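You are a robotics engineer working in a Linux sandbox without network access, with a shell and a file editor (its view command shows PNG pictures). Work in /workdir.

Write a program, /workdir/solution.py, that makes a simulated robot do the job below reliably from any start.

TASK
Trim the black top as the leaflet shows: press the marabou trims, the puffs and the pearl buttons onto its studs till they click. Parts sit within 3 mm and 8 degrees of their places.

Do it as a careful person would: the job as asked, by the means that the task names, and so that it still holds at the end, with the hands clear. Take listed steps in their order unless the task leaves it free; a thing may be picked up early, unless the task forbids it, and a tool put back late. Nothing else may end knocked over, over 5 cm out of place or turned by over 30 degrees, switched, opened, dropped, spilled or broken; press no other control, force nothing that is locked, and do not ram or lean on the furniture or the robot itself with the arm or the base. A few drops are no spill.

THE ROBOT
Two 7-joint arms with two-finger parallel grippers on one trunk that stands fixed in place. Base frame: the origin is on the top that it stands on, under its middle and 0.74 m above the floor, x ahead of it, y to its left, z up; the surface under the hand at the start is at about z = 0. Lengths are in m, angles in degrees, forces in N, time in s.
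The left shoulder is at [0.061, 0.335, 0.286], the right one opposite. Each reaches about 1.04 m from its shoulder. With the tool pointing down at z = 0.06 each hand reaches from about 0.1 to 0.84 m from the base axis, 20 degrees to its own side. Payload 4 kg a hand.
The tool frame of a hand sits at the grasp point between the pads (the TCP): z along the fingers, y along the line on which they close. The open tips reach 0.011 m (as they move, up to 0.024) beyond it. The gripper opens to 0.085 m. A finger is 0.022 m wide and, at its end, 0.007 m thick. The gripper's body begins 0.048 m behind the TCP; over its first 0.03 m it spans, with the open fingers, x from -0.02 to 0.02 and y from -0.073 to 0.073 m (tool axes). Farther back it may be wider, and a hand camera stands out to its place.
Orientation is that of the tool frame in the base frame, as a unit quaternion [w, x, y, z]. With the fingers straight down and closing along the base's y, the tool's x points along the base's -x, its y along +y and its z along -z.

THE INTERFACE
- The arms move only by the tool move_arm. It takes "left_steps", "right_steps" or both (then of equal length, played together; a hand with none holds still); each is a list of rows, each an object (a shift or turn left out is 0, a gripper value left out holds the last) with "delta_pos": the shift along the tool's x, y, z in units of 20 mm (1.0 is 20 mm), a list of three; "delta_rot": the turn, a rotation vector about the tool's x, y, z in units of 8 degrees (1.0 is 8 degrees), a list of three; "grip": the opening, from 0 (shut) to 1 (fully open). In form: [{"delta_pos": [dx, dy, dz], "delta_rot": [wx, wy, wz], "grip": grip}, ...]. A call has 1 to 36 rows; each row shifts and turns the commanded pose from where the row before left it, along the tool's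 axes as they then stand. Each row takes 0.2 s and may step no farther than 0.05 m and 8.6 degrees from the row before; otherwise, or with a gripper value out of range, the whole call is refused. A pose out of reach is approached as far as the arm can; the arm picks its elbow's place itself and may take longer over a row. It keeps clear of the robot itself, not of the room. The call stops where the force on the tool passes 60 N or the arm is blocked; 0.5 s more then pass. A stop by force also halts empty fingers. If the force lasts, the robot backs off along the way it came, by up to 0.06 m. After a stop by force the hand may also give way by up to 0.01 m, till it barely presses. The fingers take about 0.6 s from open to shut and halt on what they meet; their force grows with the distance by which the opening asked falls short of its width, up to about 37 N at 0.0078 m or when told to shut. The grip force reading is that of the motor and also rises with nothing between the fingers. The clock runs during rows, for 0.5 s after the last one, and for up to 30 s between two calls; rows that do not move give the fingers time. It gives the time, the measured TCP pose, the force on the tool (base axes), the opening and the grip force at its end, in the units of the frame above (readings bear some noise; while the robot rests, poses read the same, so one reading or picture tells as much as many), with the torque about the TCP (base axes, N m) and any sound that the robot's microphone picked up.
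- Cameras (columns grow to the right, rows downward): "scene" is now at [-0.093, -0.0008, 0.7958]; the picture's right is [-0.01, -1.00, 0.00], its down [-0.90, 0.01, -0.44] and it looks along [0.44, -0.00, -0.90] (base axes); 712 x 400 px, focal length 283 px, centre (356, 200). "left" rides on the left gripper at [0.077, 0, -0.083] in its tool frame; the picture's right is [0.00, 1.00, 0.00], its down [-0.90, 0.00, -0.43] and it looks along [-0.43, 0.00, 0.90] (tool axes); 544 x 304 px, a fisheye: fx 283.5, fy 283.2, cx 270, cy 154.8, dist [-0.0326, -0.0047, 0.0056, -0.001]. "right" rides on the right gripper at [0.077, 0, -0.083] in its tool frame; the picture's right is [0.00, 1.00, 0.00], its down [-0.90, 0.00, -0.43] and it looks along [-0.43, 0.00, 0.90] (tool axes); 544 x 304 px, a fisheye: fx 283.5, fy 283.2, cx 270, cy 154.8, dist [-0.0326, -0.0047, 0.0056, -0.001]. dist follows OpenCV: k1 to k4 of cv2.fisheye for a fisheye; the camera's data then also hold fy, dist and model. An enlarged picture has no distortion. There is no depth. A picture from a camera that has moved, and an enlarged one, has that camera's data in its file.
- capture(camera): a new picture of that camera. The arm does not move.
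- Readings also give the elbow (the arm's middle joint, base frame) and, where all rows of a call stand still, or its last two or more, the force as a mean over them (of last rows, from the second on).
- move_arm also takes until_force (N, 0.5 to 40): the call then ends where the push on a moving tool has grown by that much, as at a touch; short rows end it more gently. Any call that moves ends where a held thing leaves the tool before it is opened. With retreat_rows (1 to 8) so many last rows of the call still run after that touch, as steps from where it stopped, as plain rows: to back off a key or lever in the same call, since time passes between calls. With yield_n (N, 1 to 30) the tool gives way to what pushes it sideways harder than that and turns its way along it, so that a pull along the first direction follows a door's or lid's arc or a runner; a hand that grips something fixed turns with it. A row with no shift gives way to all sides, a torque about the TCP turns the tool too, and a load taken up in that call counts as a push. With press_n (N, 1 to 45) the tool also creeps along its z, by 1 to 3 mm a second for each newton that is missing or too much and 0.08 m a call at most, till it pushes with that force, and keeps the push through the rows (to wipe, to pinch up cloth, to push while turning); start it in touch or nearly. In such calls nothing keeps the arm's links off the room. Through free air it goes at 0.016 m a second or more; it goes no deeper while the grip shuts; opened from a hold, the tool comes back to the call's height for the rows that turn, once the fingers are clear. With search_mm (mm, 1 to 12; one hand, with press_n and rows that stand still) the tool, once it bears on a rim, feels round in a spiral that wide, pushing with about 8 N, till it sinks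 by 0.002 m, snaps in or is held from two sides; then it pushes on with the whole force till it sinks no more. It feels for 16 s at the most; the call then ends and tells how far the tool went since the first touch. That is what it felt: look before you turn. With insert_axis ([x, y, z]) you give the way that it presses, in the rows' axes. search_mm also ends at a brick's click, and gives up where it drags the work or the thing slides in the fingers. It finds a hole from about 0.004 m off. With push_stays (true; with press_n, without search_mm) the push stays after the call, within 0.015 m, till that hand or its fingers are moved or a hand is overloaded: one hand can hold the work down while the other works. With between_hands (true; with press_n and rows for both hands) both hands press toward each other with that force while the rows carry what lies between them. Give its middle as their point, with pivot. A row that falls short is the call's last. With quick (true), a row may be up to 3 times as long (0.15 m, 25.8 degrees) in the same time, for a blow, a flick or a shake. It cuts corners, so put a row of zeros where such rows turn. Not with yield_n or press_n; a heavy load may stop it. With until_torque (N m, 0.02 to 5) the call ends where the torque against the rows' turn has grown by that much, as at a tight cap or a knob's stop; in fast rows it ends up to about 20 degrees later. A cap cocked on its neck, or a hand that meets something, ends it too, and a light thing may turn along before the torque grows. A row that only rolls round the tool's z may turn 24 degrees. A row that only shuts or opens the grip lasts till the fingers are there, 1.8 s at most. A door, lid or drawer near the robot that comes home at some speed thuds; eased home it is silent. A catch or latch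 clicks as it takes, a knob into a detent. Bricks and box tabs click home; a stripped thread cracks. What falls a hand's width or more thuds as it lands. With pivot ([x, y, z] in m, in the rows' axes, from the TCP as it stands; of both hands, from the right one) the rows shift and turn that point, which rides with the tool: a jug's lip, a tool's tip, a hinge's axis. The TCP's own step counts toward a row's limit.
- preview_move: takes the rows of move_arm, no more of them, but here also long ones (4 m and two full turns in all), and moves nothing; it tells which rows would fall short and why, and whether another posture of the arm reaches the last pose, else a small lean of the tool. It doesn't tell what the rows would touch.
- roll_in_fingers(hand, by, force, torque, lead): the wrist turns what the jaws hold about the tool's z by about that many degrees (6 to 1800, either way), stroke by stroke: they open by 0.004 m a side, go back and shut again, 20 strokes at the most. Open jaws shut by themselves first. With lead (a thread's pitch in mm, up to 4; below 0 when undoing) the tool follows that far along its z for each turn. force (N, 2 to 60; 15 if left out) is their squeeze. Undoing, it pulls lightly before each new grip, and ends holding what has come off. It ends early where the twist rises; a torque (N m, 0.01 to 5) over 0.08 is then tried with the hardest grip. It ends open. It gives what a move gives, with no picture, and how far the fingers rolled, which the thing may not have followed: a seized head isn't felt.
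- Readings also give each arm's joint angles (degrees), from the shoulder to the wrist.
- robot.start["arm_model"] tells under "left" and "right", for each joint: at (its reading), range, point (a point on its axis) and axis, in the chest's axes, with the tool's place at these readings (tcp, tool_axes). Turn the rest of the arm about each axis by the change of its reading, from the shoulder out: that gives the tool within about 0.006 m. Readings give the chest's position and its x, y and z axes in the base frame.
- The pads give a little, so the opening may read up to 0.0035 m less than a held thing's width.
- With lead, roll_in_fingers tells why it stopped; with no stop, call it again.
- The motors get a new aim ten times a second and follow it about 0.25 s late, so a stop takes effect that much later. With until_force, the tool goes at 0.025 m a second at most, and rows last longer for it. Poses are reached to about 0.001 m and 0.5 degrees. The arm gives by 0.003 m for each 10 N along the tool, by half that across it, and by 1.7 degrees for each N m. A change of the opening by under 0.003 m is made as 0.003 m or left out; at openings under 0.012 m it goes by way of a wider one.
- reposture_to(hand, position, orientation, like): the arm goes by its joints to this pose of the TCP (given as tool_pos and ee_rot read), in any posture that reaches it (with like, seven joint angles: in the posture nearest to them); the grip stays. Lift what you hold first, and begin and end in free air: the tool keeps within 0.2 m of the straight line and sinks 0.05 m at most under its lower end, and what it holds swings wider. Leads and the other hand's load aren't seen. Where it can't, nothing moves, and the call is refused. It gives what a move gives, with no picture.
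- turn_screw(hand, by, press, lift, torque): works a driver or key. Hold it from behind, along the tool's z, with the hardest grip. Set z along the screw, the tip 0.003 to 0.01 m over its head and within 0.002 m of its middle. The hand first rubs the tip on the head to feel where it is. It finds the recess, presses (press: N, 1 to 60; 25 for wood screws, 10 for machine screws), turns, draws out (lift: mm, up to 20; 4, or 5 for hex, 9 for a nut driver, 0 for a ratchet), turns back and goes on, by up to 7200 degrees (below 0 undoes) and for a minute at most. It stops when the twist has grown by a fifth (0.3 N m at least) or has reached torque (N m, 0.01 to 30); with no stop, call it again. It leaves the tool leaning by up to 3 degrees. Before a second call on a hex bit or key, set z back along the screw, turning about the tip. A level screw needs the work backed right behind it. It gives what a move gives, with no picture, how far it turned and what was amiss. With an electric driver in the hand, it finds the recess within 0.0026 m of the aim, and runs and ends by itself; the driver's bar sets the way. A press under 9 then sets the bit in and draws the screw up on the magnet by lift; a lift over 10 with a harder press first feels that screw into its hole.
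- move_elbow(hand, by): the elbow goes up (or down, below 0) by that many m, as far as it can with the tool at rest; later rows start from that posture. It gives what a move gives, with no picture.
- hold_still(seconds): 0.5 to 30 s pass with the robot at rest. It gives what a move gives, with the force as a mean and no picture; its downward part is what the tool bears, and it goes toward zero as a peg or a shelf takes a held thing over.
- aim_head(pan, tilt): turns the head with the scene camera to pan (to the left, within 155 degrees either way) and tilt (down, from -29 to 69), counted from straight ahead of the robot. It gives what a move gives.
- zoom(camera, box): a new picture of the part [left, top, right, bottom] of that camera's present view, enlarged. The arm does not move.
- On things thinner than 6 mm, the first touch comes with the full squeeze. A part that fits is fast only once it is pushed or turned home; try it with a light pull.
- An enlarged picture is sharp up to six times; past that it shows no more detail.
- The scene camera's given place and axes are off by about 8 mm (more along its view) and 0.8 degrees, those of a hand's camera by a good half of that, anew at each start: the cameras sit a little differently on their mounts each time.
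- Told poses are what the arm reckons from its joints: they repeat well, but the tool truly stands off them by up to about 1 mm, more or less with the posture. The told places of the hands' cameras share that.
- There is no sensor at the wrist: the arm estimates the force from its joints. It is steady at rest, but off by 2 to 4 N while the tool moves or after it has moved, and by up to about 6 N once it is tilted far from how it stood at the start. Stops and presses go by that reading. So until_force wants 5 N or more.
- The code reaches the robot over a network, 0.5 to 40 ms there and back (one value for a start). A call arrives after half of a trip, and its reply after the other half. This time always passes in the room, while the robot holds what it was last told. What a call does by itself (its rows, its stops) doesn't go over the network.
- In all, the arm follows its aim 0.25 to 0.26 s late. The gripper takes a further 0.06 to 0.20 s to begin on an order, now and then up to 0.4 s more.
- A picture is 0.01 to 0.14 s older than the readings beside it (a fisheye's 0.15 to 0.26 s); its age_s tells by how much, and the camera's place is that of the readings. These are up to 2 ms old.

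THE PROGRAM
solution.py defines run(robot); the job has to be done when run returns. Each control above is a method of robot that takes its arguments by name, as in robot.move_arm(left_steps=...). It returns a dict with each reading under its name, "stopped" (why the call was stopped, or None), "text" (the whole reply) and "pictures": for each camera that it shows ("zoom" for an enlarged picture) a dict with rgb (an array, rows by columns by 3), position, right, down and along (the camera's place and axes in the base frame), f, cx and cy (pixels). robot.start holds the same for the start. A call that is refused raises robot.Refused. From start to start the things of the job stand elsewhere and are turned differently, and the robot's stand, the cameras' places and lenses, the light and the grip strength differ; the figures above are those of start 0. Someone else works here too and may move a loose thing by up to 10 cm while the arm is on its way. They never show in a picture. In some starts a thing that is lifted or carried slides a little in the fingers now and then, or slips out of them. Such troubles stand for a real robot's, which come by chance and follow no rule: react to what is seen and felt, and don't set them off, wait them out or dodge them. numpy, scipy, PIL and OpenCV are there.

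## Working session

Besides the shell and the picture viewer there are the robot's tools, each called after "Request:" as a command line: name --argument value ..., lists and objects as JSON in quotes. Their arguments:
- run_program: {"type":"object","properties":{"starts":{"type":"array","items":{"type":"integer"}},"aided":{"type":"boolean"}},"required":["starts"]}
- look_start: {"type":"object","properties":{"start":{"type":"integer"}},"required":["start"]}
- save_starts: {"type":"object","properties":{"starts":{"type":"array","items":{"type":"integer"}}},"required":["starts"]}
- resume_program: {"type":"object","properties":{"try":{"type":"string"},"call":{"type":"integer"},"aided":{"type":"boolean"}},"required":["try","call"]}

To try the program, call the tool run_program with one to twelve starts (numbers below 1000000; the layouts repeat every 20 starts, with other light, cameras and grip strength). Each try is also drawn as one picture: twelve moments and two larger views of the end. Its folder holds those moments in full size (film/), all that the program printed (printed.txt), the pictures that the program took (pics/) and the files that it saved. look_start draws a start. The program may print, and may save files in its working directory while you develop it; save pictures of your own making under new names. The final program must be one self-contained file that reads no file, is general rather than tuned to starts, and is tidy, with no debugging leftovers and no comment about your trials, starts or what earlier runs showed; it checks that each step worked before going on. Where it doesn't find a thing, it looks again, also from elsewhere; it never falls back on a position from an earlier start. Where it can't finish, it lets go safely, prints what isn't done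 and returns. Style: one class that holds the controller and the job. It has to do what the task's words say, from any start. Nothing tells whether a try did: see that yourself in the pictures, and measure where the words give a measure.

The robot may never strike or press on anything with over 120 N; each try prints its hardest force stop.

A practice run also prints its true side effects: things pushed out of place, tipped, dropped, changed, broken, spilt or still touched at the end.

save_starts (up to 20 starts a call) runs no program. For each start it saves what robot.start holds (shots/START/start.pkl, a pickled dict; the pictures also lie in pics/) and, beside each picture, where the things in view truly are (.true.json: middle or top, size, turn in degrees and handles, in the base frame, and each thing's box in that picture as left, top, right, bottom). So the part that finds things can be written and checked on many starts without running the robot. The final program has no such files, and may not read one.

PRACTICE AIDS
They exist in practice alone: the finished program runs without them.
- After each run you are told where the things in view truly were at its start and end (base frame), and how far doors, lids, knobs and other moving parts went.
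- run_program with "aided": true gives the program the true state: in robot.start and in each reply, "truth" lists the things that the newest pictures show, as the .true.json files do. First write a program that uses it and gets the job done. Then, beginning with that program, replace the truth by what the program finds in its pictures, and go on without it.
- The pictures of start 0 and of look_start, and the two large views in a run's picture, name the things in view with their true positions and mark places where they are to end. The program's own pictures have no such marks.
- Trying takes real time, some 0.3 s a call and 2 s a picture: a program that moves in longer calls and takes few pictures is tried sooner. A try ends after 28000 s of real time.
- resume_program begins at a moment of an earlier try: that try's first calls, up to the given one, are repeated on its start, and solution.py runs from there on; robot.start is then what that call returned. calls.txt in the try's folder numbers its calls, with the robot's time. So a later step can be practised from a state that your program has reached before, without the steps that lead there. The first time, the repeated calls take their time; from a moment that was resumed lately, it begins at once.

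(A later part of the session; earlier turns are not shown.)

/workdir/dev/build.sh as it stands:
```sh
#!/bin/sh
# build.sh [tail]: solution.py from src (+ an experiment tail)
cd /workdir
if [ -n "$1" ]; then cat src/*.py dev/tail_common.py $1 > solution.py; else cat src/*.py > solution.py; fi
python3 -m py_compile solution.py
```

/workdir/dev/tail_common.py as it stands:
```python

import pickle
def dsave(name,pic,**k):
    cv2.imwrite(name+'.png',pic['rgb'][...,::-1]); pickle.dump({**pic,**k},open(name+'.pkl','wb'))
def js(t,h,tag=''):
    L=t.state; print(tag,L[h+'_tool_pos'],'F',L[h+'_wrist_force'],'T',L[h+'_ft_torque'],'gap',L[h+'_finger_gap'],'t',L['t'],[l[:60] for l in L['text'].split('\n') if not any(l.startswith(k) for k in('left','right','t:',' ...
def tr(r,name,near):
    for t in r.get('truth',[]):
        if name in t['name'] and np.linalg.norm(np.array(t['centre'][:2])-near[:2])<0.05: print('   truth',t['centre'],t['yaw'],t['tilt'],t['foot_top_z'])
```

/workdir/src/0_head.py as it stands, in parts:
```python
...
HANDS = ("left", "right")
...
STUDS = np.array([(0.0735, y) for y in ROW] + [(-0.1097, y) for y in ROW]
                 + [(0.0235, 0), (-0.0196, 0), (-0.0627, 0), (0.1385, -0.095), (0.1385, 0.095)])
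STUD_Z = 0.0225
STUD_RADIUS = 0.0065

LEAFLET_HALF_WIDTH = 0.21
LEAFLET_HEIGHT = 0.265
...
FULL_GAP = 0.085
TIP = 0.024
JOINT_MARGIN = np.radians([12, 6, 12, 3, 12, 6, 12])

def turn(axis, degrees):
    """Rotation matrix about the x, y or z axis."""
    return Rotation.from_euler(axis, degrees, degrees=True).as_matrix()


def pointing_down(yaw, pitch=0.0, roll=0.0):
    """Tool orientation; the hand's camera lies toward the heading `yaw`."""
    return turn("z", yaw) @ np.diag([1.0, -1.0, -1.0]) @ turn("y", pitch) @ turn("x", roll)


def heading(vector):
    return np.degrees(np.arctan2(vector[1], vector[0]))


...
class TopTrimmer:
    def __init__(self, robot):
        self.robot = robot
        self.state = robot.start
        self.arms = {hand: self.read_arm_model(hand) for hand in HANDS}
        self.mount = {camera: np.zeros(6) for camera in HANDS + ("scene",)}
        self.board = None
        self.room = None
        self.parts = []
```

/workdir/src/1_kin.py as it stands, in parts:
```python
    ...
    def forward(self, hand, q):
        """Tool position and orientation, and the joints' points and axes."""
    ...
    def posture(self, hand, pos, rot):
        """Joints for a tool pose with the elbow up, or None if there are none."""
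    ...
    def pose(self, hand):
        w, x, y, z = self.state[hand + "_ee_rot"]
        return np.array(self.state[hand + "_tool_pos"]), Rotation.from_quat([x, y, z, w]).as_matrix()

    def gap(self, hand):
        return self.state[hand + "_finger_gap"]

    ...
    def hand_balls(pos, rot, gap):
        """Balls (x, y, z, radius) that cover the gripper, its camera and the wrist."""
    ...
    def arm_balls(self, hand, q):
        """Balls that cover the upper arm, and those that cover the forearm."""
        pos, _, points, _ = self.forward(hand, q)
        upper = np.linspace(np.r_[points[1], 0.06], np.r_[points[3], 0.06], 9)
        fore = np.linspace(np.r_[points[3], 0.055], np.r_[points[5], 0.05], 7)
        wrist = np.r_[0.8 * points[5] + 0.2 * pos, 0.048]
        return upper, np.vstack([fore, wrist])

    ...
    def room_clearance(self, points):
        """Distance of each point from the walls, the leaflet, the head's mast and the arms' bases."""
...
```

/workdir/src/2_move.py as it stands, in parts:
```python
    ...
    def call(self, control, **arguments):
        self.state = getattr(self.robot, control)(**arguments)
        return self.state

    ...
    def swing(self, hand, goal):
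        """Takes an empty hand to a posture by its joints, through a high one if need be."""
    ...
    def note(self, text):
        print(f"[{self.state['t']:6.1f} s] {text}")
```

View /workdir/v/a.png

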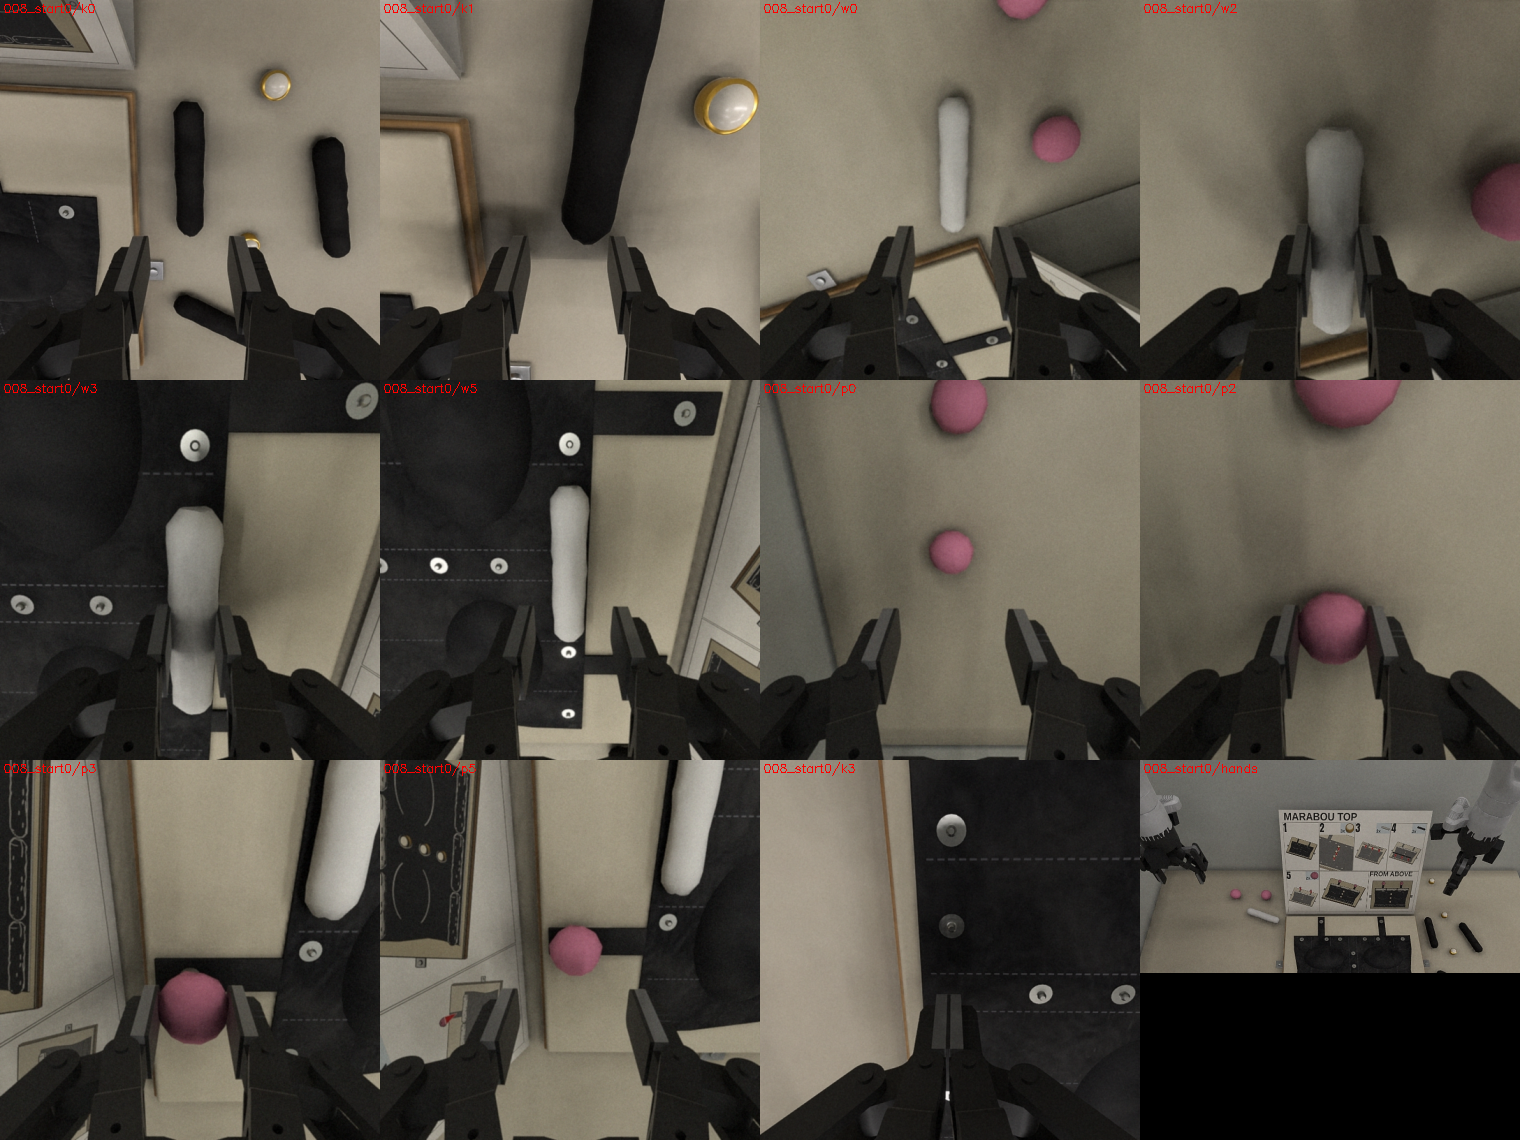

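```bash
cd /workdir
cat > src/3_see.py <<'E'

    # ------------------------------------------------------------------ cameras

    def make_view(self, camera, picture):
        """A pinhole picture, with what is needed to measure in it."""
        return SimpleNamespace(
            camera=camera, rgb=picture["rgb"], position=np.array(picture["position"]), f=picture["f"],
            axes=np.column_stack([picture["right"], picture["down"], picture["along"]]),
            centre=np.array([picture["cx"], picture["cy"]]) - 0.5,
            tools={hand: (*self.pose(hand), self.gap(hand)) for hand in HANDS},
            joints={hand: self.joints(hand) for hand in HANDS})

    def look(self, camera, window=None):
        """A new picture; `window` is (left, top, right, bottom) in focal lengths from the centre."""
        if window is None:
            return self.make_view(camera, self.robot.capture(camera=camera)["pictures"][camera])
        lens = self.robot.start["pictures"][camera]
        height, width = lens["rgb"].shape[:2]
        box = np.clip(np.multiply(window, lens["f"]) + [lens["cx"], lens["cy"]] * 2, 0, [width, height] * 2)
        reply = self.robot.zoom(camera=camera, box=[int(edge) for edge in box])
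        return self.make_view(camera, reply["pictures"]["zoom"])

    def scene_look(self, points):
        """An enlarged picture from the head that holds these points."""
        view = self.scene_view
        spread = (self.project(view, points) - view.centre) / view.f
        return self.look("scene", np.r_[spread.min(axis=0), spread.max(axis=0)])

    def camera_pose(self, view, mount=None):
        """The told pose of a camera, corrected for how it sits on its mount."""
        mount = self.mount[view.camera] if mount is None else mount
        return view.position + view.axes @ mount[:3], view.axes @ cv2.Rodrigues(mount[3:])[0]

    def project(self, view, points):
        position, axes = self.camera_pose(view)
        local = (points - position) @ axes
        return view.centre + view.f * local[..., :2] / np.maximum(local[..., 2:], 1e-3)

    def on_level(self, view, pixels, z, mount=None):
        """Where the rays through these pixels meet the level z."""
        position, axes = self.camera_pose(view, mount)
        flat = (pixels - view.centre) / view.f
        rays = flat @ axes[:, :2].T + axes[:, 2]
        return position + rays * (z - position[2]) / np.minimum(rays[..., 2:], -1e-3)

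    def sample(self, view, image, points):
        """The image's values at these points of the room; NaN outside it."""
        pixels = self.project(view, points).astype(np.float32)
        return cv2.remap(image, pixels, None, cv2.INTER_LINEAR, borderValue=(np.nan,) * 4)

    @staticmethod
    def brightness(view):
        return np.log(view.rgb.astype(np.float32).mean(axis=2) + 8)

    # ------------------------------------------------------------------ the board

    def from_board(self, points, z=0.0, board=None):
        """Points (x, y) of the board's frame in the base frame, at height z."""
        x, y, yaw = self.board if board is None else board
        return np.asarray(points) @ turn("z", yaw)[:, :2].T + [x, y, z]

    def to_board(self, points):
        return (points - [*self.board[:2], 0.0]) @ turn("z", self.board[2])

    def spot_top(self, view):
        """The rough pose of the black top: a dark oblong with a light border."""
        cell = 0.005
        xs, ys = np.arange(-0.1, 0.85, cell), np.arange(-0.75, 0.75, cell)
        grid = np.stack(np.meshgrid(xs, ys, [STUD_Z], indexing="ij"), axis=-1)[:, :, 0]
        bright = self.sample(view, self.brightness(view), grid)
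        bright = np.nan_to_num(bright, nan=float(np.nanmedian(bright)))
        span = np.arange(-48, 49) * cell
        best = (0.0, None)
        for yaw in range(-30, 31, 3):
            local = np.stack(np.meshgrid(span, span, indexing="ij"), axis=-1) @ turn("z", yaw)[:2, :2]
            outside = np.max(np.abs(local - TOP_MIDDLE) - TOP_HALF, axis=-1)
            inner, border = outside < -0.005, (outside > 0.005) & (outside < 0.03)
            kernel = (border / border.sum() - inner / inner.sum()).astype(np.float32)
            contrast = cv2.filter2D(bright, -1, kernel)
            i, j = np.unravel_index(contrast.argmax(), contrast.shape)
            best = max(best, (contrast[i, j], (xs[i], ys[j], yaw)), key=lambda entry: entry[0])
        return np.array(best[1]) if best[0] > 0.5 else None

    def find_studs(self, view):
        """The pixels of the bright discs on the dark cloth."""
        cell = 0.0005
        xs, ys = np.arange(-0.17, 0.19, cell), np.arange(-0.22, 0.22, cell)
        grid = self.from_board(np.stack(np.meshgrid(xs, ys, indexing="ij"), axis=-1), STUD_Z)
        bright = self.sample(view, cv2.GaussianBlur(self.brightness(view), (0, 0), 0.7), grid)
        unseen = np.isnan(bright)
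        bright[unseen] = 0
        raised = bright - cv2.morphologyEx(bright, cv2.MORPH_OPEN, np.ones((37, 37), np.uint8))
        labels, _ = ndimage.label(raised > 0.4)
        found = []
        for index, box in enumerate(ndimage.find_objects(labels), 1):
            blob = labels[box] == index
            if not 18 < min(blob.shape) <= max(blob.shape) < 44 or ndimage.binary_dilation(unseen[box]).any():
                continue
            blob &= raised[box] > 0.55 * np.median(raised[box][blob])
            hull = cv2.convexHull(np.argwhere(blob).astype(np.float32))
            moments = cv2.moments(hull)
            radius = np.sqrt(moments["m00"] / np.pi)
            if abs(radius * cell / STUD_RADIUS - 1) > 0.25 or cv2.minEnclosingCircle(hull)[1] > 1.16 * radius:
                continue
            middle = np.array([moments["m10"], moments["m01"]]) / moments["m00"] + [box[0].start, box[1].start]
            found.append(self.from_board(middle * cell + [xs[0], ys[0]], STUD_Z))
        return self.project(view, np.array(found).reshape(-1, 3))

    def match_studs(self, view, reach):
        """The pixels of the studs in view, and which studs they are; the board may be `reach` off."""
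        pixels = self.find_studs(view)
        seen = self.on_level(view, pixels, STUD_Z)[:, :2]
        best = (0.0, np.zeros(len(seen), bool), np.zeros(len(seen), int))
        for twist in (0.0, -1.5, 1.5, -3.0, 3.0) if reach > 0.01 else (0.0,):
            offsets = seen[:, None] - self.from_board(STUDS, board=self.board + [0, 0, twist])[:, :2]
            for shift in offsets[np.linalg.norm(offsets, axis=2) < reach]:
                misses = np.linalg.norm(offsets - shift, axis=2)
                votes = np.maximum(1 - (misses.min(axis=1) / min(reach, 0.008)) ** 2, 0)
                if votes.sum() > best[0]:
                    best = (votes.sum(), votes > 0, misses.argmin(axis=1))
        return pixels[best[1]], best[2][best[1]]

    def fit_studs(self, sightings, free_mount=True, free_board=True):
        """Fits the board's pose and the camera's mount to studs; returns them and the scatter."""
        spread = np.r_[[0.008] * 3, [0.015] * 3] if free_mount else np.full(6, 1e-6)
        spread = np.r_[spread, [0.1, 0.1, 20.0] if free_board else [1e-6] * 3]
        guess = np.r_[self.mount[sightings[0][0].camera], self.board]

        def misses(change):
            x = guess + change * spread
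            return np.concatenate([
                (self.on_level(view, pixels, STUD_Z, x[:6]) - self.from_board(STUDS[which], STUD_Z, x[6:]))[:, :2]
                for view, pixels, which in sightings]).ravel()

        change = least_squares(lambda c: np.r_[misses(c) / 0.0008, c], np.zeros(9), loss="soft_l1").x
        fitted = guess + change * spread
        return fitted[:6], fitted[6:], np.sqrt(np.mean(misses(change) ** 2))

    def find_board(self):
        """Finds the board from the head, turning the head if it isn't in view."""
        view = self.make_view("scene", self.robot.start["pictures"]["scene"])
        for aim in (None, (0, 60), (25, 55), (-25, 55), (0, 45)):
            if aim:
                self.call("aim_head", pan=aim[0], tilt=aim[1])
                view = self.look("scene")
            self.scene_view, self.board = view, self.spot_top(view)
            if self.board is None:
                continue
            close = self.scene_look(self.from_board(STUDS * 1.4, STUD_Z))
            pixels, which = self.match_studs(close, 0.03)
            if len(which) >= 9:
                self.board = self.fit_studs([(close, pixels, which)], free_mount=False)[1]
                return
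        raise RuntimeError("the top's studs can't be found")

    def calibrate(self, hand):
        """Looks at the studs from several sides, to learn the board's pose and the camera's mount."""
        middle = self.from_board((-0.02, 0.0), 0.19)
        bearing = heading(middle - self.arms[hand].shoulder)
        sightings = []
        for side in (0, 1, 2, 3, 4):
            yaw = bearing + (-120, 0, 120, 60, -60)[side]
            q = self.posture(hand, middle, pointing_down(yaw))
            if q is None or not self.swing(hand, q):
                continue
            view = self.look(hand, WIDE)
            pixels, which = self.match_studs(view, 0.04)
            if len(which) >= 6:
                sightings.append((view, pixels, which))
            if len(sightings) >= 3:
                mount, board, scatter = self.fit_studs(sightings)
                self.note(f"{hand} camera fitted to the studs within {scatter * 1000:.2f} mm")
                if scatter < 0.0015:
                    self.mount[hand], self.board = mount, board
                    return
        raise RuntimeError(f"the {hand} camera can't be fitted to the studs")

    def rest_posture(self, hand):
        """A posture well out to the hand's own side, as far as the wall allows."""
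        side = 1 if hand == "left" else -1
        for bearing in range(55, -20, -5):
            pos = self.arms[hand].shoulder + turn("z", side * bearing) @ [0.33, 0, -0.05]
            q = self.posture(hand, pos, pointing_down(side * bearing))
            balls = np.vstack([self.arm_balls(hand, q)[1], self.hand_balls(*self.forward(hand, q)[:2], FULL_GAP)])
            if (self.room_clearance(balls[:, :3]) - balls[:, 3]).min() > 0.06:
                break
        return q
E
python3 - <<'E'
import re
p='/workdir/src/0_head.py'; s=open(p).read()
s=s.replace("STUD_RADIUS = 0.0065\n","STUD_RADIUS = 0.0065\nTOP_MIDDLE, TOP_HALF = np.array([-0.018, 0.0]), np.array([0.105, 0.175])\n")
s=s.replace("JOINT_MARGIN =","WIDE = (-0.7, -0.55, 0.7, 0.3)\nJOINT_MARGIN =")
s=s.replace("        self.room = None\n","        self.room = None\n        self.scene_view = None\n")
open(p,'w').write(s)
E
cat > dev/aid_2.py <<'E'
def run(robot):
    t=TopTrimmer(robot); np.set_printoptions(precision=4,suppress=True)
    views=[]; ol=t.look
    def look(c,w=None):
        v=ol(c,w); views.append(v); return v
    t.look=look
    t.find_board(); b0=t.board.copy()
    def room(): t.room=SimpleNamespace(leaflet_foot=t.from_board((0.18,0)),leaflet_yaw=t.board[2],back=t.board[0]+0.35,left=t.board[1]+0.62)
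    room()
    for h in HANDS: assert t.swing(h,t.rest_posture(h))
    for h in HANDS:
        t.calibrate(h); print(h,t.mount[h][:3]*1000,np.degrees(t.mount[h][3:]),t.board,b0); room()
        assert t.swing(h,t.rest_posture(h))
    t.call('aim_head',pan=float(heading(t.board-[-0.09,0,0]))*0.5,tilt=60)
    t.scene_view=t.look('scene')
    t.scene_look(np.vstack([t.from_board(STUDS*1.4,STUD_Z),t.from_board([(0.38,0.23),(0.38,-0.23)],0.28)]))
    for s in (1,-1): t.scene_look(t.from_board([(x,s*y) for x in(-0.3,0.4) for y in (0.1,0.66)]))
    truth=robot.capture(camera='scene')['truth']+robot.start['truth']
    pickle.dump(dict(views=[vars(v) for v in views],board=t.board,mount=t.mount,truth=truth),open('data.pkl','wb'))
E
dev/build.sh dev/aid_2.py
cat > dev/off.py <<'E'
import sys,pickle,json,glob,numpy as np,cv2,importlib
from types import SimpleNamespace as NS
src=''.join(open(f).read() for f in sorted(glob.glob('/workdir/src/*.py')))
S=NS(); g={}; exec(compile(src,'src','exec'),g); globals().update({k:v for k,v in g.items() if not k.startswith('__')})
np.set_printoptions(precision=4,suppress=True,linewidth=170)
def mk(s): return TopTrimmer(NS(start=pickle.load(open(f'/workdir/shots/{s%20}/start.pkl','rb')),Refused=ValueError))
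def truth(s):
    th={}
    for c in ('scene','left','right'):
        for t in json.load(open(f'/workdir/shots/{s%20}/pics/000_{c}.true.json'))['things']: th[(t['name'],tuple(t['centre']))]=t
    return list(th.values())
E
cat > dev/t1.py <<'E'
from off import *
for s in range(20):
    t=mk(s); v=t.make_view('scene',t.robot.start['pictures']['scene']); b=t.spot_top(v)
    L=[x for x in truth(s) if 'leaf' in x['name']][0]
    print(s,b,b[:2]-L['centre'][:2],end=' | ')
t=mk(0); t.board=np.array([0.32,-0.11,0]); sg=[]
for i in range(9):
    v=t.make_view('right',pickle.load(open(f'/workdir/runs/004_start0/z{i}.pkl','rb'))); px,w=t.match_studs(v,0.04); sg.append((v,px,w)); print(len(t.find_studs(v)),len(w),end=', ')
print(t.fit_studs(sg)); print(t.fit_studs(sg[:3]))
E
cd dev; python3 t1.py
```

```text
0 [ 0.325 -0.085  0.   ] [-0.269  0.015] | 1 [0.385 0.21  0.   ] [-0.252 -0.019] | 2 [0.31 0.06 0.  ] [-0.284  0.01 ] | 3 [0.265 0.    0.   ] [-0.274 -0.004] | 4 [0.38 0.   0.  ] [-0.264  0.   ] | 5 [ 0.31 -0.1   0.  ] [-0.288  0.002] | 6 [0.37 0.01 0.  ] [-0.267  0.009] | 7 [0.275 0.005 0.   ] [-0.266  0.012] | 8 [ 0.35 -0.05  0.  ] [-0.286 -0.013] | 9 [0.38  0.005 0.   ] [-0.264  0.005] | 10 [0.345 0.    0.   ] [-0.299  0.   ] | 11 [ 0.36  -0.015  0.   ] [-0.279 -0.015] | 12 [0.36  0.005 0.   ] [-0.283  0.001] | 13 [0.31 0.05 0.  ] [-0.284  0.   ] | 14 [0.325 0.04  0.   ] [-0.27   0.008] | 15 [ 0.36  -0.005  0.   ] [-0.281  0.001] | 16 [0.31  0.005 0.   ] [-0.284  0.005] | 17 [ 0.29  -0.025  0.   ] [-0.3    0.037] | 18 [0.32  0.085 0.   ] [-0.274 -0.015] | 19 [ 0.35  -0.005  0.   ] [-0.293 -0.014] | 17 17, 17 17, 17 17, 13 13, 14 14, 14 14, 13 13, 14 14, 14 14, (array([ 0.0017, -0.004 , -0.0056, -0.0029, -0.0095,  0.0008]), array([ 0.3159, -0.1004, -0.0058]), np.float64(0.0002922844123005216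))
(array([ 0.0013, -0.0039, -0.0055, -0.0025, -0.0068, -0.0046]), array([ 0.3157, -0.1007,  0.3012]), np.float64(0.00017678825857332412))
```

```bash
cd /workdir; python3 - <<'E'
p='/workdir/src/3_see.py'; s=open(p).read()
a=s.index("        middle = self.from_board((-0.02, 0.0), 0.19)"); b=s.index("            if q is None or not self.swing(hand, q):")
s=s[:a]+'''        sightings = []
        for swivel in (-115, 0, 115, 60, -60):
            pos = self.from_board((0.0, -0.06 * np.sin(np.radians(swivel))), 0.19)
            q = self.posture(hand, pos, pointing_down(heading(pos - self.arms[hand].shoulder) + swivel))
'''+s[b:]
open(p,'w').write(s)
E
dev/build.sh dev/aid_2.py
```

```text
(no output)
```

Request:
run_program --starts '[0,1,2,3,5,7,11,12,14,17]' --aided true

```text
start 0: the program ran to its end; ended at 70 s after 23 calls; force stops 0; side effects: none; picture: runs/009_start0/film.png
truly, at the start (base frame, m): marabou trim middle [0.488, 0.183, 0.01], turned -113.0 degrees; marabou trim middle [0.209, 0.356, 0.01], turned -85.0 degrees; marabou trim middle [0.073, 0.143, 0.01], turned -21.0 degrees; marabou trim middle [0.253, -0.394, 0.01], turned -121.0 degrees; marabou trim middle [0.404, -0.474, 0.01], turned -160.0 degrees; marabou trim middle [0.422, -0.353, 0.01], turned 3.0 degrees; marabou puff middle [0.574, 0.28, 0.014], turned 133.0 degrees; marabou puff middle [0.57, 0.178, 0.014], turned -155.0 degrees; pearl button middle [0.354, -0.411, 0.007], turned 139.0 degrees; pearl button middle [0.492, -0.41, 0.007], turned 142.0 degrees; pearl button middle [0.638, -0.393, 0.007], turned -49.0 degrees; trimming leaflet middle [0.594, -0.1, 0.133], turned -90.0 degrees
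truly, at the end (base frame, m): marabou trim middle [0.488, 0.183, 0.01], turned -113.0 degrees; marabou trim middle [0.209, 0.356, 0.01], turned -85.0 degrees; marabou trim middle [0.073, 0.143, 0.01], turned -21.0 degrees; marabou trim middle [0.253, -0.394, 0.01], turned -121.0 degrees; marabou trim middle [0.404, -0.474, 0.01], turned -160.0 degrees; marabou trim middle [0.422, -0.353, 0.01], turned 3.0 degrees; marabou puff middle [0.574, 0.28, 0.014], turned 133.0 degrees; marabou puff middle [0.57, 0.178, 0.014], turned -155.0 degrees; pearl button middle [0.354, -0.411, 0.007], turned 139.0 degrees; pearl button middle [0.492, -0.41, 0.007], turned 142.0 degrees; pearl button middle [0.638, -0.393, 0.007], turned -49.0 degrees
[  35.9 s] left camera fitted to the studs within 0.19 mm
left [-2.0264  0.1077 -7.8974] [-0.1315  0.1256 -0.549 ] [ 0.3161 -0.1002  0.2389] [ 0.3246 -0.0875 -0.0763]
[  62.1 s] right camera fitted to the studs within 0.43 mm
right [ 1.6377 -4.6045 -5.428 ] [-0.2141 -0.5734  0.3088] [ 0.3161 -0.1004 -0.3841] [ 0.3246 -0.0875 -0.0763]

start 1: the program ran to its end; ended at 70 s after 23 calls; force stops 0; side effects: none; picture: runs/009_start1/film.png
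truly, at the start (base frame, m): marabou trim middle [0.197, 0.482, 0.01], turned -94.0 degrees; marabou trim middle [0.655, 0.481, 0.01], turned 0.0 degrees; marabou trim middle [0.488, 0.612, 0.01], turned -87.0 degrees; marabou trim middle [0.568, -0.185, 0.01], turned 70.0 degrees; marabou trim middle [0.123, 0.044, 0.01], turned -136.0 degrees; marabou trim middle [0.146, -0.175, 0.01], turned -116.0 degrees; marabou puff middle [0.572, 0.545, 0.014], turned 97.0 degrees; marabou puff middle [0.598, 0.628, 0.014], turned -149.0 degrees; pearl button middle [0.353, -0.134, 0.007], turned 85.0 degrees; pearl button middle [0.499, -0.291, 0.007], turned -173.0 degrees; pearl button middle [0.371, -0.061, 0.007], turned -103.0 degrees; trimming leaflet middle [0.637, 0.229, 0.133], turned -88.0 degrees
truly, at the end (base frame, m): marabou trim middle [0.197, 0.482, 0.01], turned -94.0 degrees; marabou trim middle [0.655, 0.481, 0.01], turned 0.0 degrees; marabou trim middle [0.488, 0.612, 0.01], turned -87.0 degrees; marabou trim middle [0.568, -0.185, 0.01], turned 70.0 degrees; marabou trim middle [0.123, 0.044, 0.01], turned -136.0 degrees; marabou trim middle [0.146, -0.175, 0.01], turned -116.0 degrees; marabou puff middle [0.572, 0.545, 0.014], turned 97.0 degrees; marabou puff middle [0.598, 0.628, 0.014], turned -149.0 degrees; pearl button middle [0.353, -0.134, 0.007], turned 85.0 degrees; pearl button middle [0.499, -0.291, 0.007], turned -173.0 degrees; pearl button middle [0.371, -0.061, 0.007], turned -103.0 degrees
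[  35.3 s] left camera fitted to the studs within 0.14 mm
left [ 3.3806  0.5443 -3.1958] [-0.0473  0.132  -0.6989] [0.3669 0.1992 0.4294] [0.388  0.2124 0.3604]
[  62.1 s] right camera fitted to the studs within 0.15 mm
right [-0.2313  0.1241 -4.7106] [ 0.0698 -0.0934  0.3161] [ 0.3675  0.1995 -0.1605] [0.388  0.2124 0.3604]

start 2: the program ran to its end; ended at 70 s after 23 calls; force stops 0; side effects: none; picture: runs/009_start2/film.png
truly, at the start (base frame, m): marabou trim middle [0.24, 0.378, 0.01], turned -116.0 degrees; marabou trim middle [0.332, 0.501, 0.01], turned 68.0 degrees; marabou trim middle [0.495, 0.446, 0.01], turned 119.0 degrees; marabou trim middle [0.537, -0.254, 0.01], turned -74.0 degrees; marabou trim middle [0.322, -0.278, 0.01], turned 96.0 degrees; marabou trim middle [0.396, -0.409, 0.01], turned 86.0 degrees; marabou puff middle [0.348, 0.381, 0.014], turned -78.0 degrees; marabou puff middle [0.374, 0.316, 0.014], turned 22.0 degrees; pearl button middle [0.458, -0.222, 0.007], turned 171.0 degrees; pearl button middle [0.268, -0.361, 0.007], turned -156.0 degrees; pearl button middle [0.648, -0.263, 0.007], turned -36.0 degrees; trimming leaflet middle [0.594, 0.05, 0.133], turned -90.0 degrees
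truly, at the end (base frame, m): marabou trim middle [0.24, 0.378, 0.01], turned -116.0 degrees; marabou trim middle [0.332, 0.501, 0.01], turned 68.0 degrees; marabou trim middle [0.495, 0.446, 0.01], turned 119.0 degrees; marabou trim middle [0.537, -0.254, 0.01], turned -74.0 degrees; marabou trim middle [0.322, -0.278, 0.01], turned 96.0 degrees; marabou trim middle [0.396, -0.409, 0.01], turned 86.0 degrees; marabou puff middle [0.348, 0.381, 0.014], turned -78.0 degrees; marabou puff middle [0.374, 0.316, 0.014], turned 22.0 degrees; pearl button middle [0.458, -0.222, 0.007], turned 171.0 degrees; pearl button middle [0.268, -0.361, 0.007], turned -156.0 degrees; pearl button middle [0.648, -0.263, 0.007], turned -36.0 degrees
[  35.9 s] left camera fitted to the studs within 0.14 mm
left [ 2.449  -2.0585  6.0633] [-0.1184 -0.0284 -0.2825] [0.3173 0.0503 0.0335] [ 0.3073  0.0602 -0.5366]
[  62.1 s] right camera fitted to the studs within 0.16 mm
right [-5.406  -2.178   7.3751] [ 0.2692 -0.2128  0.2   ] [ 0.3153  0.0492 -0.0366] [ 0.3073  0.0602 -0.5366]

start 3: the program ran to its end; ended at 70 s after 23 calls; force stops 0; side effects: none; picture: runs/009_start3/film.png
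truly, at the start (base frame, m): marabou trim middle [0.331, 0.443, 0.01], turned 166.0 degrees; marabou trim middle [0.416, 0.33, 0.01], turned -89.0 degrees; marabou trim middle [0.049, 0.205, 0.01], turned -31.0 degrees; marabou trim middle [0.167, -0.313, 0.01], turned 48.0 degrees; marabou trim middle [0.346, -0.343, 0.01], turned -99.0 degrees; marabou trim middle [0.549, -0.355, 0.01], turned -59.0 degrees; marabou puff middle [0.217, 0.302, 0.014], turned -25.0 degrees; marabou puff middle [0.473, 0.277, 0.014], turned -137.0 degrees; pearl button middle [0.297, -0.358, 0.007], turned -170.0 degrees; pearl button middle [0.451, -0.343, 0.007], turned -84.0 degrees; pearl button middle [0.218, -0.418, 0.007], turned -49.0 degrees; trimming leaflet middle [0.539, 0.004, 0.133], turned -91.0 degrees
truly, at the end (base frame, m): marabou trim middle [0.331, 0.443, 0.01], turned 166.0 degrees; marabou trim middle [0.416, 0.33, 0.01], turned -89.0 degrees; marabou trim middle [0.049, 0.205, 0.01], turned -31.0 degrees; marabou trim middle [0.167, -0.313, 0.01], turned 48.0 degrees; marabou trim middle [0.346, -0.343, 0.01], turned -99.0 degrees; marabou trim middle [0.549, -0.355, 0.01], turned -59.0 degrees; marabou puff middle [0.217, 0.302, 0.014], turned -25.0 degrees; marabou puff middle [0.473, 0.277, 0.014], turned -137.0 degrees; pearl button middle [0.297, -0.358, 0.007], turned -170.0 degrees; pearl button middle [0.451, -0.343, 0.007], turned -84.0 degrees; pearl button middle [0.218, -0.418, 0.007], turned -49.0 degrees
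[  35.7 s] left camera fitted to the studs within 0.21 mm
left [-1.9837 -0.2327 -4.2998] [-0.0345  0.0248  0.3738] [0.2661 0.0011 0.0328] [ 0.2613 -0.0015 -0.3307]
[  62.1 s] right camera fitted to the studs within 0.11 mm
right [ 2.5734 -0.0742 10.0909] [ 0.2692 -0.1789 -0.1438] [ 0.2668 -0.0002  0.1164] [ 0.2613 -0.0015 -0.3307]

start 5: the program ran to its end; ended at 69 s after 23 calls; force stops 0; side effects: none; picture: runs/009_start5/film.png
truly, at the start (base frame, m): marabou trim middle [0.427, 0.262, 0.01], turned -153.0 degrees; marabou trim middle [0.405, 0.33, 0.01], turned -2.0 degrees; marabou trim middle [0.359, 0.152, 0.01], turned -167.0 degrees; marabou trim middle [0.173, -0.405, 0.01], turned 117.0 degrees; marabou trim middle [0.536, -0.532, 0.01], turned 148.0 degrees; marabou trim middle [0.366, -0.405, 0.01], turned 157.0 degrees; marabou puff middle [0.575, 0.227, 0.014], turned -117.0 degrees; marabou puff middle [0.133, 0.138, 0.014], turned 167.0 degrees; pearl button middle [0.479, -0.358, 0.007], turned -105.0 degrees; pearl button middle [0.534, -0.444, 0.007], turned -26.0 degrees; pearl button middle [0.244, -0.502, 0.007], turned 168.0 degrees; trimming leaflet middle [0.598, -0.102, 0.133], turned -91.0 degrees
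truly, at the end (base frame, m): marabou trim middle [0.427, 0.262, 0.01], turned -153.0 degrees; marabou trim middle [0.405, 0.33, 0.01], turned -2.0 degrees; marabou trim middle [0.359, 0.152, 0.01], turned -167.0 degrees; marabou trim middle [0.173, -0.405, 0.01], turned 117.0 degrees; marabou trim middle [0.536, -0.532, 0.01], turned 148.0 degrees; marabou trim middle [0.366, -0.405, 0.01], turned 157.0 degrees; marabou puff middle [0.575, 0.227, 0.014], turned -117.0 degrees; marabou puff middle [0.133, 0.138, 0.014], turned 167.0 degrees; pearl button middle [0.479, -0.358, 0.007], turned -105.0 degrees; pearl button middle [0.534, -0.444, 0.007], turned -26.0 degrees; pearl button middle [0.244, -0.502, 0.007], turned 168.0 degrees
[  35.4 s] left camera fitted to the studs within 0.20 mm
left [-2.373  -2.0084  3.7034] [ 0.2437 -0.5073  0.5069] [ 0.3182 -0.1011 -0.6921] [ 0.311  -0.1001  0.605 ]
[  61.6 s] right camera fitted to the studs within 0.29 mm
right [ 1.6471  7.5506 -0.7938] [-0.3345  0.2443  0.1031] [ 0.3165 -0.0993  0.3317] [ 0.311  -0.1001  0.605 ]

start 7: the program ran to its end; ended at 69 s after 23 calls; force stops 0; side effects: none; picture: runs/009_start7/film.png
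truly, at the start (base frame, m): marabou trim middle [0.237, 0.399, 0.01], turned -175.0 degrees; marabou trim middle [0.539, 0.43, 0.01], turned 62.0 degrees; marabou trim middle [0.51, 0.303, 0.01], turned -76.0 degrees; marabou trim middle [0.19, -0.423, 0.01], turned 125.0 degrees; marabou trim middle [0.546, -0.342, 0.01], turned 96.0 degrees; marabou trim middle [0.194, -0.306, 0.01], turned -143.0 degrees; marabou puff middle [0.349, 0.347, 0.014], turned 47.0 degrees; marabou puff middle [0.331, 0.273, 0.014], turned -75.0 degrees; pearl button middle [0.303, -0.308, 0.007], turned 137.0 degrees; pearl button middle [0.409, -0.356, 0.007], turned -45.0 degrees; pearl button middle [0.346, -0.304, 0.007], turned -97.0 degrees; trimming leaflet middle [0.541, -0.007, 0.133], turned -91.0 degrees
truly, at the end (base frame, m): marabou trim middle [0.237, 0.399, 0.01], turned -175.0 degrees; marabou trim middle [0.539, 0.43, 0.01], turned 62.0 degrees; marabou trim middle [0.51, 0.303, 0.01], turned -76.0 degrees; marabou trim middle [0.19, -0.423, 0.01], turned 125.0 degrees; marabou trim middle [0.546, -0.342, 0.01], turned 96.0 degrees; marabou trim middle [0.194, -0.306, 0.01], turned -143.0 degrees; marabou puff middle [0.349, 0.347, 0.014], turned 47.0 degrees; marabou puff middle [0.331, 0.273, 0.014], turned -75.0 degrees; pearl button middle [0.303, -0.308, 0.007], turned 137.0 degrees; pearl button middle [0.409, -0.356, 0.007], turned -45.0 degrees; pearl button middle [0.346, -0.304, 0.007], turned -97.0 degrees
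[  35.0 s] left camera fitted to the studs within 0.26 mm
left [ 5.4688 -3.1969 12.2324] [-0.0779 -0.2461  0.1773] [ 0.2671  0.0013 -0.2279] [ 0.2738  0.0031 -0.0427]
[  61.2 s] right camera fitted to the studs within 0.18 mm
right [3.3074 0.4335 0.0586] [-0.584   0.1666 -0.9638] [0.267  0.0001 0.2698] [ 0.2738  0.0031 -0.0427]

start 11: the program ran to its end; ended at 70 s after 23 calls; force stops 0; side effects: none; picture: runs/009_start11/film.png
truly, at the start (base frame, m): marabou trim middle [0.202, 0.428, 0.01], turned 2.0 degrees; marabou trim middle [0.405, 0.44, 0.01], turned 45.0 degrees; marabou trim middle [0.41, 0.301, 0.01], turned -157.0 degrees; marabou trim middle [0.416, -0.403, 0.01], turned 66.0 degrees; marabou trim middle [0.291, -0.337, 0.01], turned -88.0 degrees; marabou trim middle [0.627, -0.249, 0.01], turned 169.0 degrees; marabou puff middle [0.292, 0.247, 0.014], turned -57.0 degrees; marabou puff middle [0.155, 0.266, 0.014], turned 31.0 degrees; pearl button middle [0.572, -0.355, 0.007], turned 118.0 degrees; pearl button middle [0.511, -0.279, 0.007], turned 101.0 degrees; pearl button middle [0.595, -0.298, 0.007], turned -117.0 degrees; trimming leaflet middle [0.639, 0.0, 0.133], turned -91.0 degrees
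truly, at the end (base frame, m): marabou trim middle [0.202, 0.428, 0.01], turned 2.0 degrees; marabou trim middle [0.405, 0.44, 0.01], turned 45.0 degrees; marabou trim middle [0.41, 0.301, 0.01], turned -157.0 degrees; marabou trim middle [0.416, -0.403, 0.01], turned 66.0 degrees; marabou trim middle [0.291, -0.337, 0.01], turned -88.0 degrees; marabou trim middle [0.627, -0.249, 0.01], turned 169.0 degrees; marabou puff middle [0.292, 0.247, 0.014], turned -57.0 degrees; marabou puff middle [0.155, 0.266, 0.014], turned 31.0 degrees; pearl button middle [0.572, -0.355, 0.007], turned 118.0 degrees; pearl button middle [0.511, -0.279, 0.007], turned 101.0 degrees; pearl button middle [0.595, -0.298, 0.007], turned -117.0 degrees
[  35.6 s] left camera fitted to the studs within 0.10 mm
left [-5.1179 -3.1633  5.4531] [-0.0288  0.1454  0.3404] [ 0.3684  0.0002 -0.1288] [ 0.3616 -0.0146  0.6633]
[  61.8 s] right camera fitted to the studs within 0.21 mm
right [ 0.4005 -1.4451  8.7405] [ 0.2209 -0.1638  0.4216] [ 0.3661  0.0008 -0.172 ] [ 0.3616 -0.0146  0.6633]

start 12: the program ran to its end; ended at 70 s after 23 calls; force stops 0; side effects: none; picture: runs/009_start12/film.png
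truly, at the start (base frame, m): marabou trim middle [0.348, 0.388, 0.01], turned -173.0 degrees; marabou trim middle [0.481, 0.316, 0.01], turned -110.0 degrees; marabou trim middle [0.167, 0.224, 0.01], turned -156.0 degrees; marabou trim middle [0.6, -0.461, 0.01], turned -47.0 degrees; marabou trim middle [0.402, -0.276, 0.01], turned -145.0 degrees; marabou trim middle [0.256, -0.301, 0.01], turned -114.0 degrees; marabou puff middle [0.683, 0.26, 0.014], turned -87.0 degrees; marabou puff middle [0.402, 0.282, 0.014], turned -156.0 degrees; pearl button middle [0.574, -0.324, 0.007], turned 61.0 degrees; pearl button middle [0.61, -0.255, 0.007], turned 75.0 degrees; pearl button middle [0.408, -0.348, 0.007], turned 99.0 degrees; trimming leaflet middle [0.643, 0.004, 0.133], turned -92.0 degrees
truly, at the end (base frame, m): marabou trim middle [0.348, 0.388, 0.01], turned -173.0 degrees; marabou trim middle [0.481, 0.316, 0.01], turned -110.0 degrees; marabou trim middle [0.167, 0.224, 0.01], turned -156.0 degrees; marabou trim middle [0.6, -0.461, 0.01], turned -47.0 degrees; marabou trim middle [0.402, -0.276, 0.01], turned -145.0 degrees; marabou trim middle [0.256, -0.301, 0.01], turned -114.0 degrees; marabou puff middle [0.683, 0.26, 0.014], turned -87.0 degrees; marabou puff middle [0.402, 0.282, 0.014], turned -156.0 degrees; pearl button middle [0.574, -0.324, 0.007], turned 61.0 degrees; pearl button middle [0.61, -0.255, 0.007], turned 75.0 degrees; pearl button middle [0.408, -0.348, 0.007], turned 99.0 degrees
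[  35.8 s] left camera fitted to the studs within 0.13 mm
left [-3.67    1.5861  6.2183] [ 0.2101 -0.3432 -0.0615] [ 0.3664 -0.0005  0.0571] [0.3565 0.0045 0.3823]
[  62.0 s] right camera fitted to the studs within 0.19 mm
right [ 1.4675 -1.7412 12.4303] [-0.4198 -0.5051 -0.2161] [ 0.3664 -0.0008 -0.225 ] [0.3565 0.0045 0.3823]

start 14: the program ran to its end; ended at 69 s after 23 calls; force stops 0; side effects: none; picture: runs/009_start14/film.png
truly, at the start (base frame, m): marabou trim middle [0.238, 0.47, 0.01], turned 112.0 degrees; marabou trim middle [0.339, 0.368, 0.01], turned -81.0 degrees; marabou trim middle [0.36, 0.504, 0.01], turned 10.0 degrees; marabou trim middle [0.4, -0.185, 0.01], turned 175.0 degrees; marabou trim middle [0.399, -0.261, 0.01], turned -5.0 degrees; marabou trim middle [0.44, -0.395, 0.01], turned 82.0 degrees; marabou puff middle [0.173, 0.339, 0.014], turned 81.0 degrees; marabou puff middle [0.558, 0.315, 0.014], turned -166.0 degrees; pearl button middle [0.541, -0.257, 0.007], turned -45.0 degrees; pearl button middle [0.255, -0.317, 0.007], turned -20.0 degrees; pearl button middle [0.156, -0.296, 0.007], turned 52.0 degrees; trimming leaflet middle [0.595, 0.032, 0.133], turned -90.0 degrees
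truly, at the end (base frame, m): marabou trim middle [0.238, 0.47, 0.01], turned 112.0 degrees; marabou trim middle [0.339, 0.368, 0.01], turned -81.0 degrees; marabou trim middle [0.36, 0.504, 0.01], turned 10.0 degrees; marabou trim middle [0.4, -0.185, 0.01], turned 175.0 degrees; marabou trim middle [0.399, -0.261, 0.01], turned -5.0 degrees; marabou trim middle [0.44, -0.395, 0.01], turned 82.0 degrees; marabou puff middle [0.173, 0.339, 0.014], turned 81.0 degrees; marabou puff middle [0.558, 0.315, 0.014], turned -166.0 degrees; pearl button middle [0.541, -0.257, 0.007], turned -45.0 degrees; pearl button middle [0.255, -0.317, 0.007], turned -20.0 degrees; pearl button middle [0.156, -0.296, 0.007], turned 52.0 degrees
[  35.4 s] left camera fitted to the studs within 0.14 mm
left [ 1.9151  0.8611 -6.4745] [ 0.404  -0.2932 -0.2571] [0.3155 0.0499 0.047 ] [0.3247 0.0417 0.3042]
[  61.5 s] right camera fitted to the studs within 0.11 mm
right [-4.4386  1.8077  6.2024] [-0.1244  0.0855 -0.2169] [0.3158 0.0496 0.0983] [0.3247 0.0417 0.3042]

start 17: the program ran to its end; ended at 71 s after 23 calls; force stops 0; side effects: none; picture: runs/009_start17/film.png
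truly, at the start (base frame, m): marabou trim middle [0.425, 0.407, 0.01], turned -70.0 degrees; marabou trim middle [0.204, 0.32, 0.01], turned -118.0 degrees; marabou trim middle [0.3, 0.282, 0.01], turned -75.0 degrees; marabou trim middle [0.427, -0.461, 0.01], turned -172.0 degrees; marabou trim middle [0.218, -0.379, 0.01], turned 36.0 degrees; marabou trim middle [0.475, -0.349, 0.01], turned 118.0 degrees; marabou puff middle [0.562, 0.302, 0.014], turned -65.0 degrees; marabou puff middle [0.118, 0.133, 0.014], turned -41.0 degrees; pearl button middle [0.535, -0.456, 0.007], turned 20.0 degrees; pearl button middle [0.322, -0.388, 0.007], turned -3.0 degrees; pearl button middle [0.397, -0.326, 0.007], turned 1.0 degrees; trimming leaflet middle [0.59, -0.062, 0.133], turned -91.0 degrees
truly, at the end (base frame, m): marabou trim middle [0.425, 0.407, 0.01], turned -70.0 degrees; marabou trim middle [0.204, 0.32, 0.01], turned -118.0 degrees; marabou trim middle [0.3, 0.282, 0.01], turned -75.0 degrees; marabou trim middle [0.427, -0.461, 0.01], turned -172.0 degrees; marabou trim middle [0.218, -0.379, 0.01], turned 36.0 degrees; marabou trim middle [0.475, -0.349, 0.01], turned 118.0 degrees; marabou puff middle [0.562, 0.302, 0.014], turned -65.0 degrees; marabou puff middle [0.118, 0.133, 0.014], turned -41.0 degrees; pearl button middle [0.535, -0.456, 0.007], turned 20.0 degrees; pearl button middle [0.322, -0.388, 0.007], turned -3.0 degrees; pearl button middle [0.397, -0.326, 0.007], turned 1.0 degrees
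[  36.2 s] left camera fitted to the studs within 0.10 mm
left [ 1.9698  2.5167 -8.9052] [ 0.2719  0.5342 -0.3943] [ 0.3159 -0.0486  0.1901] [ 0.2908 -0.0275  0.2043]
[  62.6 s] right camera fitted to the studs within 0.15 mm
right [-2.2357 -1.0331  5.6757] [ 0.2795  0.3066 -0.6701] [ 0.3167 -0.0513  0.1795] [ 0.2908 -0.0275  0.2043]
```

```bash
cd /workdir; for d in $(ls -d runs/* | tail -10); do echo $d; grep -v fitted $d/printed.txt | cut -c1-160; grep -o "within.*" $d/printed.txt | tr '\n' ' '; done
```

```text
runs/009_start0
left [-2.0264  0.1077 -7.8974] [-0.1315  0.1256 -0.549 ] [ 0.3161 -0.1002  0.2389] [ 0.3246 -0.0875 -0.0763]
right [ 1.6377 -4.6045 -5.428 ] [-0.2141 -0.5734  0.3088] [ 0.3161 -0.1004 -0.3841] [ 0.3246 -0.0875 -0.0763]
within 0.19 mm within 0.43 mm runs/009_start1
left [ 3.3806  0.5443 -3.1958] [-0.0473  0.132  -0.6989] [0.3669 0.1992 0.4294] [0.388  0.2124 0.3604]
right [-0.2313  0.1241 -4.7106] [ 0.0698 -0.0934  0.3161] [ 0.3675  0.1995 -0.1605] [0.388  0.2124 0.3604]
within 0.14 mm within 0.15 mm runs/009_start11
left [-5.1179 -3.1633  5.4531] [-0.0288  0.1454  0.3404] [ 0.3684  0.0002 -0.1288] [ 0.3616 -0.0146  0.6633]
right [ 0.4005 -1.4451  8.7405] [ 0.2209 -0.1638  0.4216] [ 0.3661  0.0008 -0.172 ] [ 0.3616 -0.0146  0.6633]
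within 0.10 mm within 0.21 mm runs/009_start12
left [-3.67    1.5861  6.2183] [ 0.2101 -0.3432 -0.0615] [ 0.3664 -0.0005  0.0571] [0.3565 0.0045 0.3823]
right [ 1.4675 -1.7412 12.4303] [-0.4198 -0.5051 -0.2161] [ 0.3664 -0.0008 -0.225 ] [0.3565 0.0045 0.3823]
within 0.13 mm within 0.19 mm runs/009_start14
left [ 1.9151  0.8611 -6.4745] [ 0.404  -0.2932 -0.2571] [0.3155 0.0499 0.047 ] [0.3247 0.0417 0.3042]
right [-4.4386  1.8077  6.2024] [-0.1244  0.0855 -0.2169] [0.3158 0.0496 0.0983] [0.3247 0.0417 0.3042]
within 0.14 mm within 0.11 mm runs/009_start17
left [ 1.9698  2.5167 -8.9052] [ 0.2719  0.5342 -0.3943] [ 0.3159 -0.0486  0.1901] [ 0.2908 -0.0275  0.2043]
right [-2.2357 -1.0331  5.6757] [ 0.2795  0.3066 -0.6701] [ 0.3167 -0.0513  0.1795] [ 0.2908 -0.0275  0.2043]
within 0.10 mm within 0.15 mm runs/009_start2
left [ 2.449  -2.0585  6.0633] [-0.1184 -0.0284 -0.2825] [0.3173 0.0503 0.0335] [ 0.3073  0.0602 -0.5366]
right [-5.406  -2.178   7.3751] [ 0.2692 -0.2128  0.2   ] [ 0.3153  0.0492 -0.0366] [ 0.3073  0.0602 -0.5366]
within 0.14 mm within 0.16 mm runs/009_start3
left [-1.9837 -0.2327 -4.2998] [-0.0345  0.0248  0.3738] [0.2661 0.0011 0.0328] [ 0.2613 -0.0015 -0.3307]
right [ 2.5734 -0.0742 10.0909] [ 0.2692 -0.1789 -0.1438] [ 0.2668 -0.0002  0.1164] [ 0.2613 -0.0015 -0.3307]
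within 0.21 mm within 0.11 mm runs/009_start5
left [-2.373  -2.0084  3.7034] [ 0.2437 -0.5073  0.5069] [ 0.3182 -0.1011 -0.6921] [ 0.311  -0.1001  0.605 ]
right [ 1.6471  7.5506 -0.7938] [-0.3345  0.2443  0.1031] [ 0.3165 -0.0993  0.3317] [ 0.311  -0.1001  0.605 ]
within 0.20 mm within 0.29 mm runs/009_start7
left [ 5.4688 -3.1969 12.2324] [-0.0779 -0.2461  0.1773] [ 0.2671  0.0013 -0.2279] [ 0.2738  0.0031 -0.0427]
right [3.3074 0.4335 0.0586] [-0.584   0.1666 -0.9638] [0.267  0.0001 0.2698] [ 0.2738  0.0031 -0.0427]
within 0.26 mm within 0.18 mm 
```

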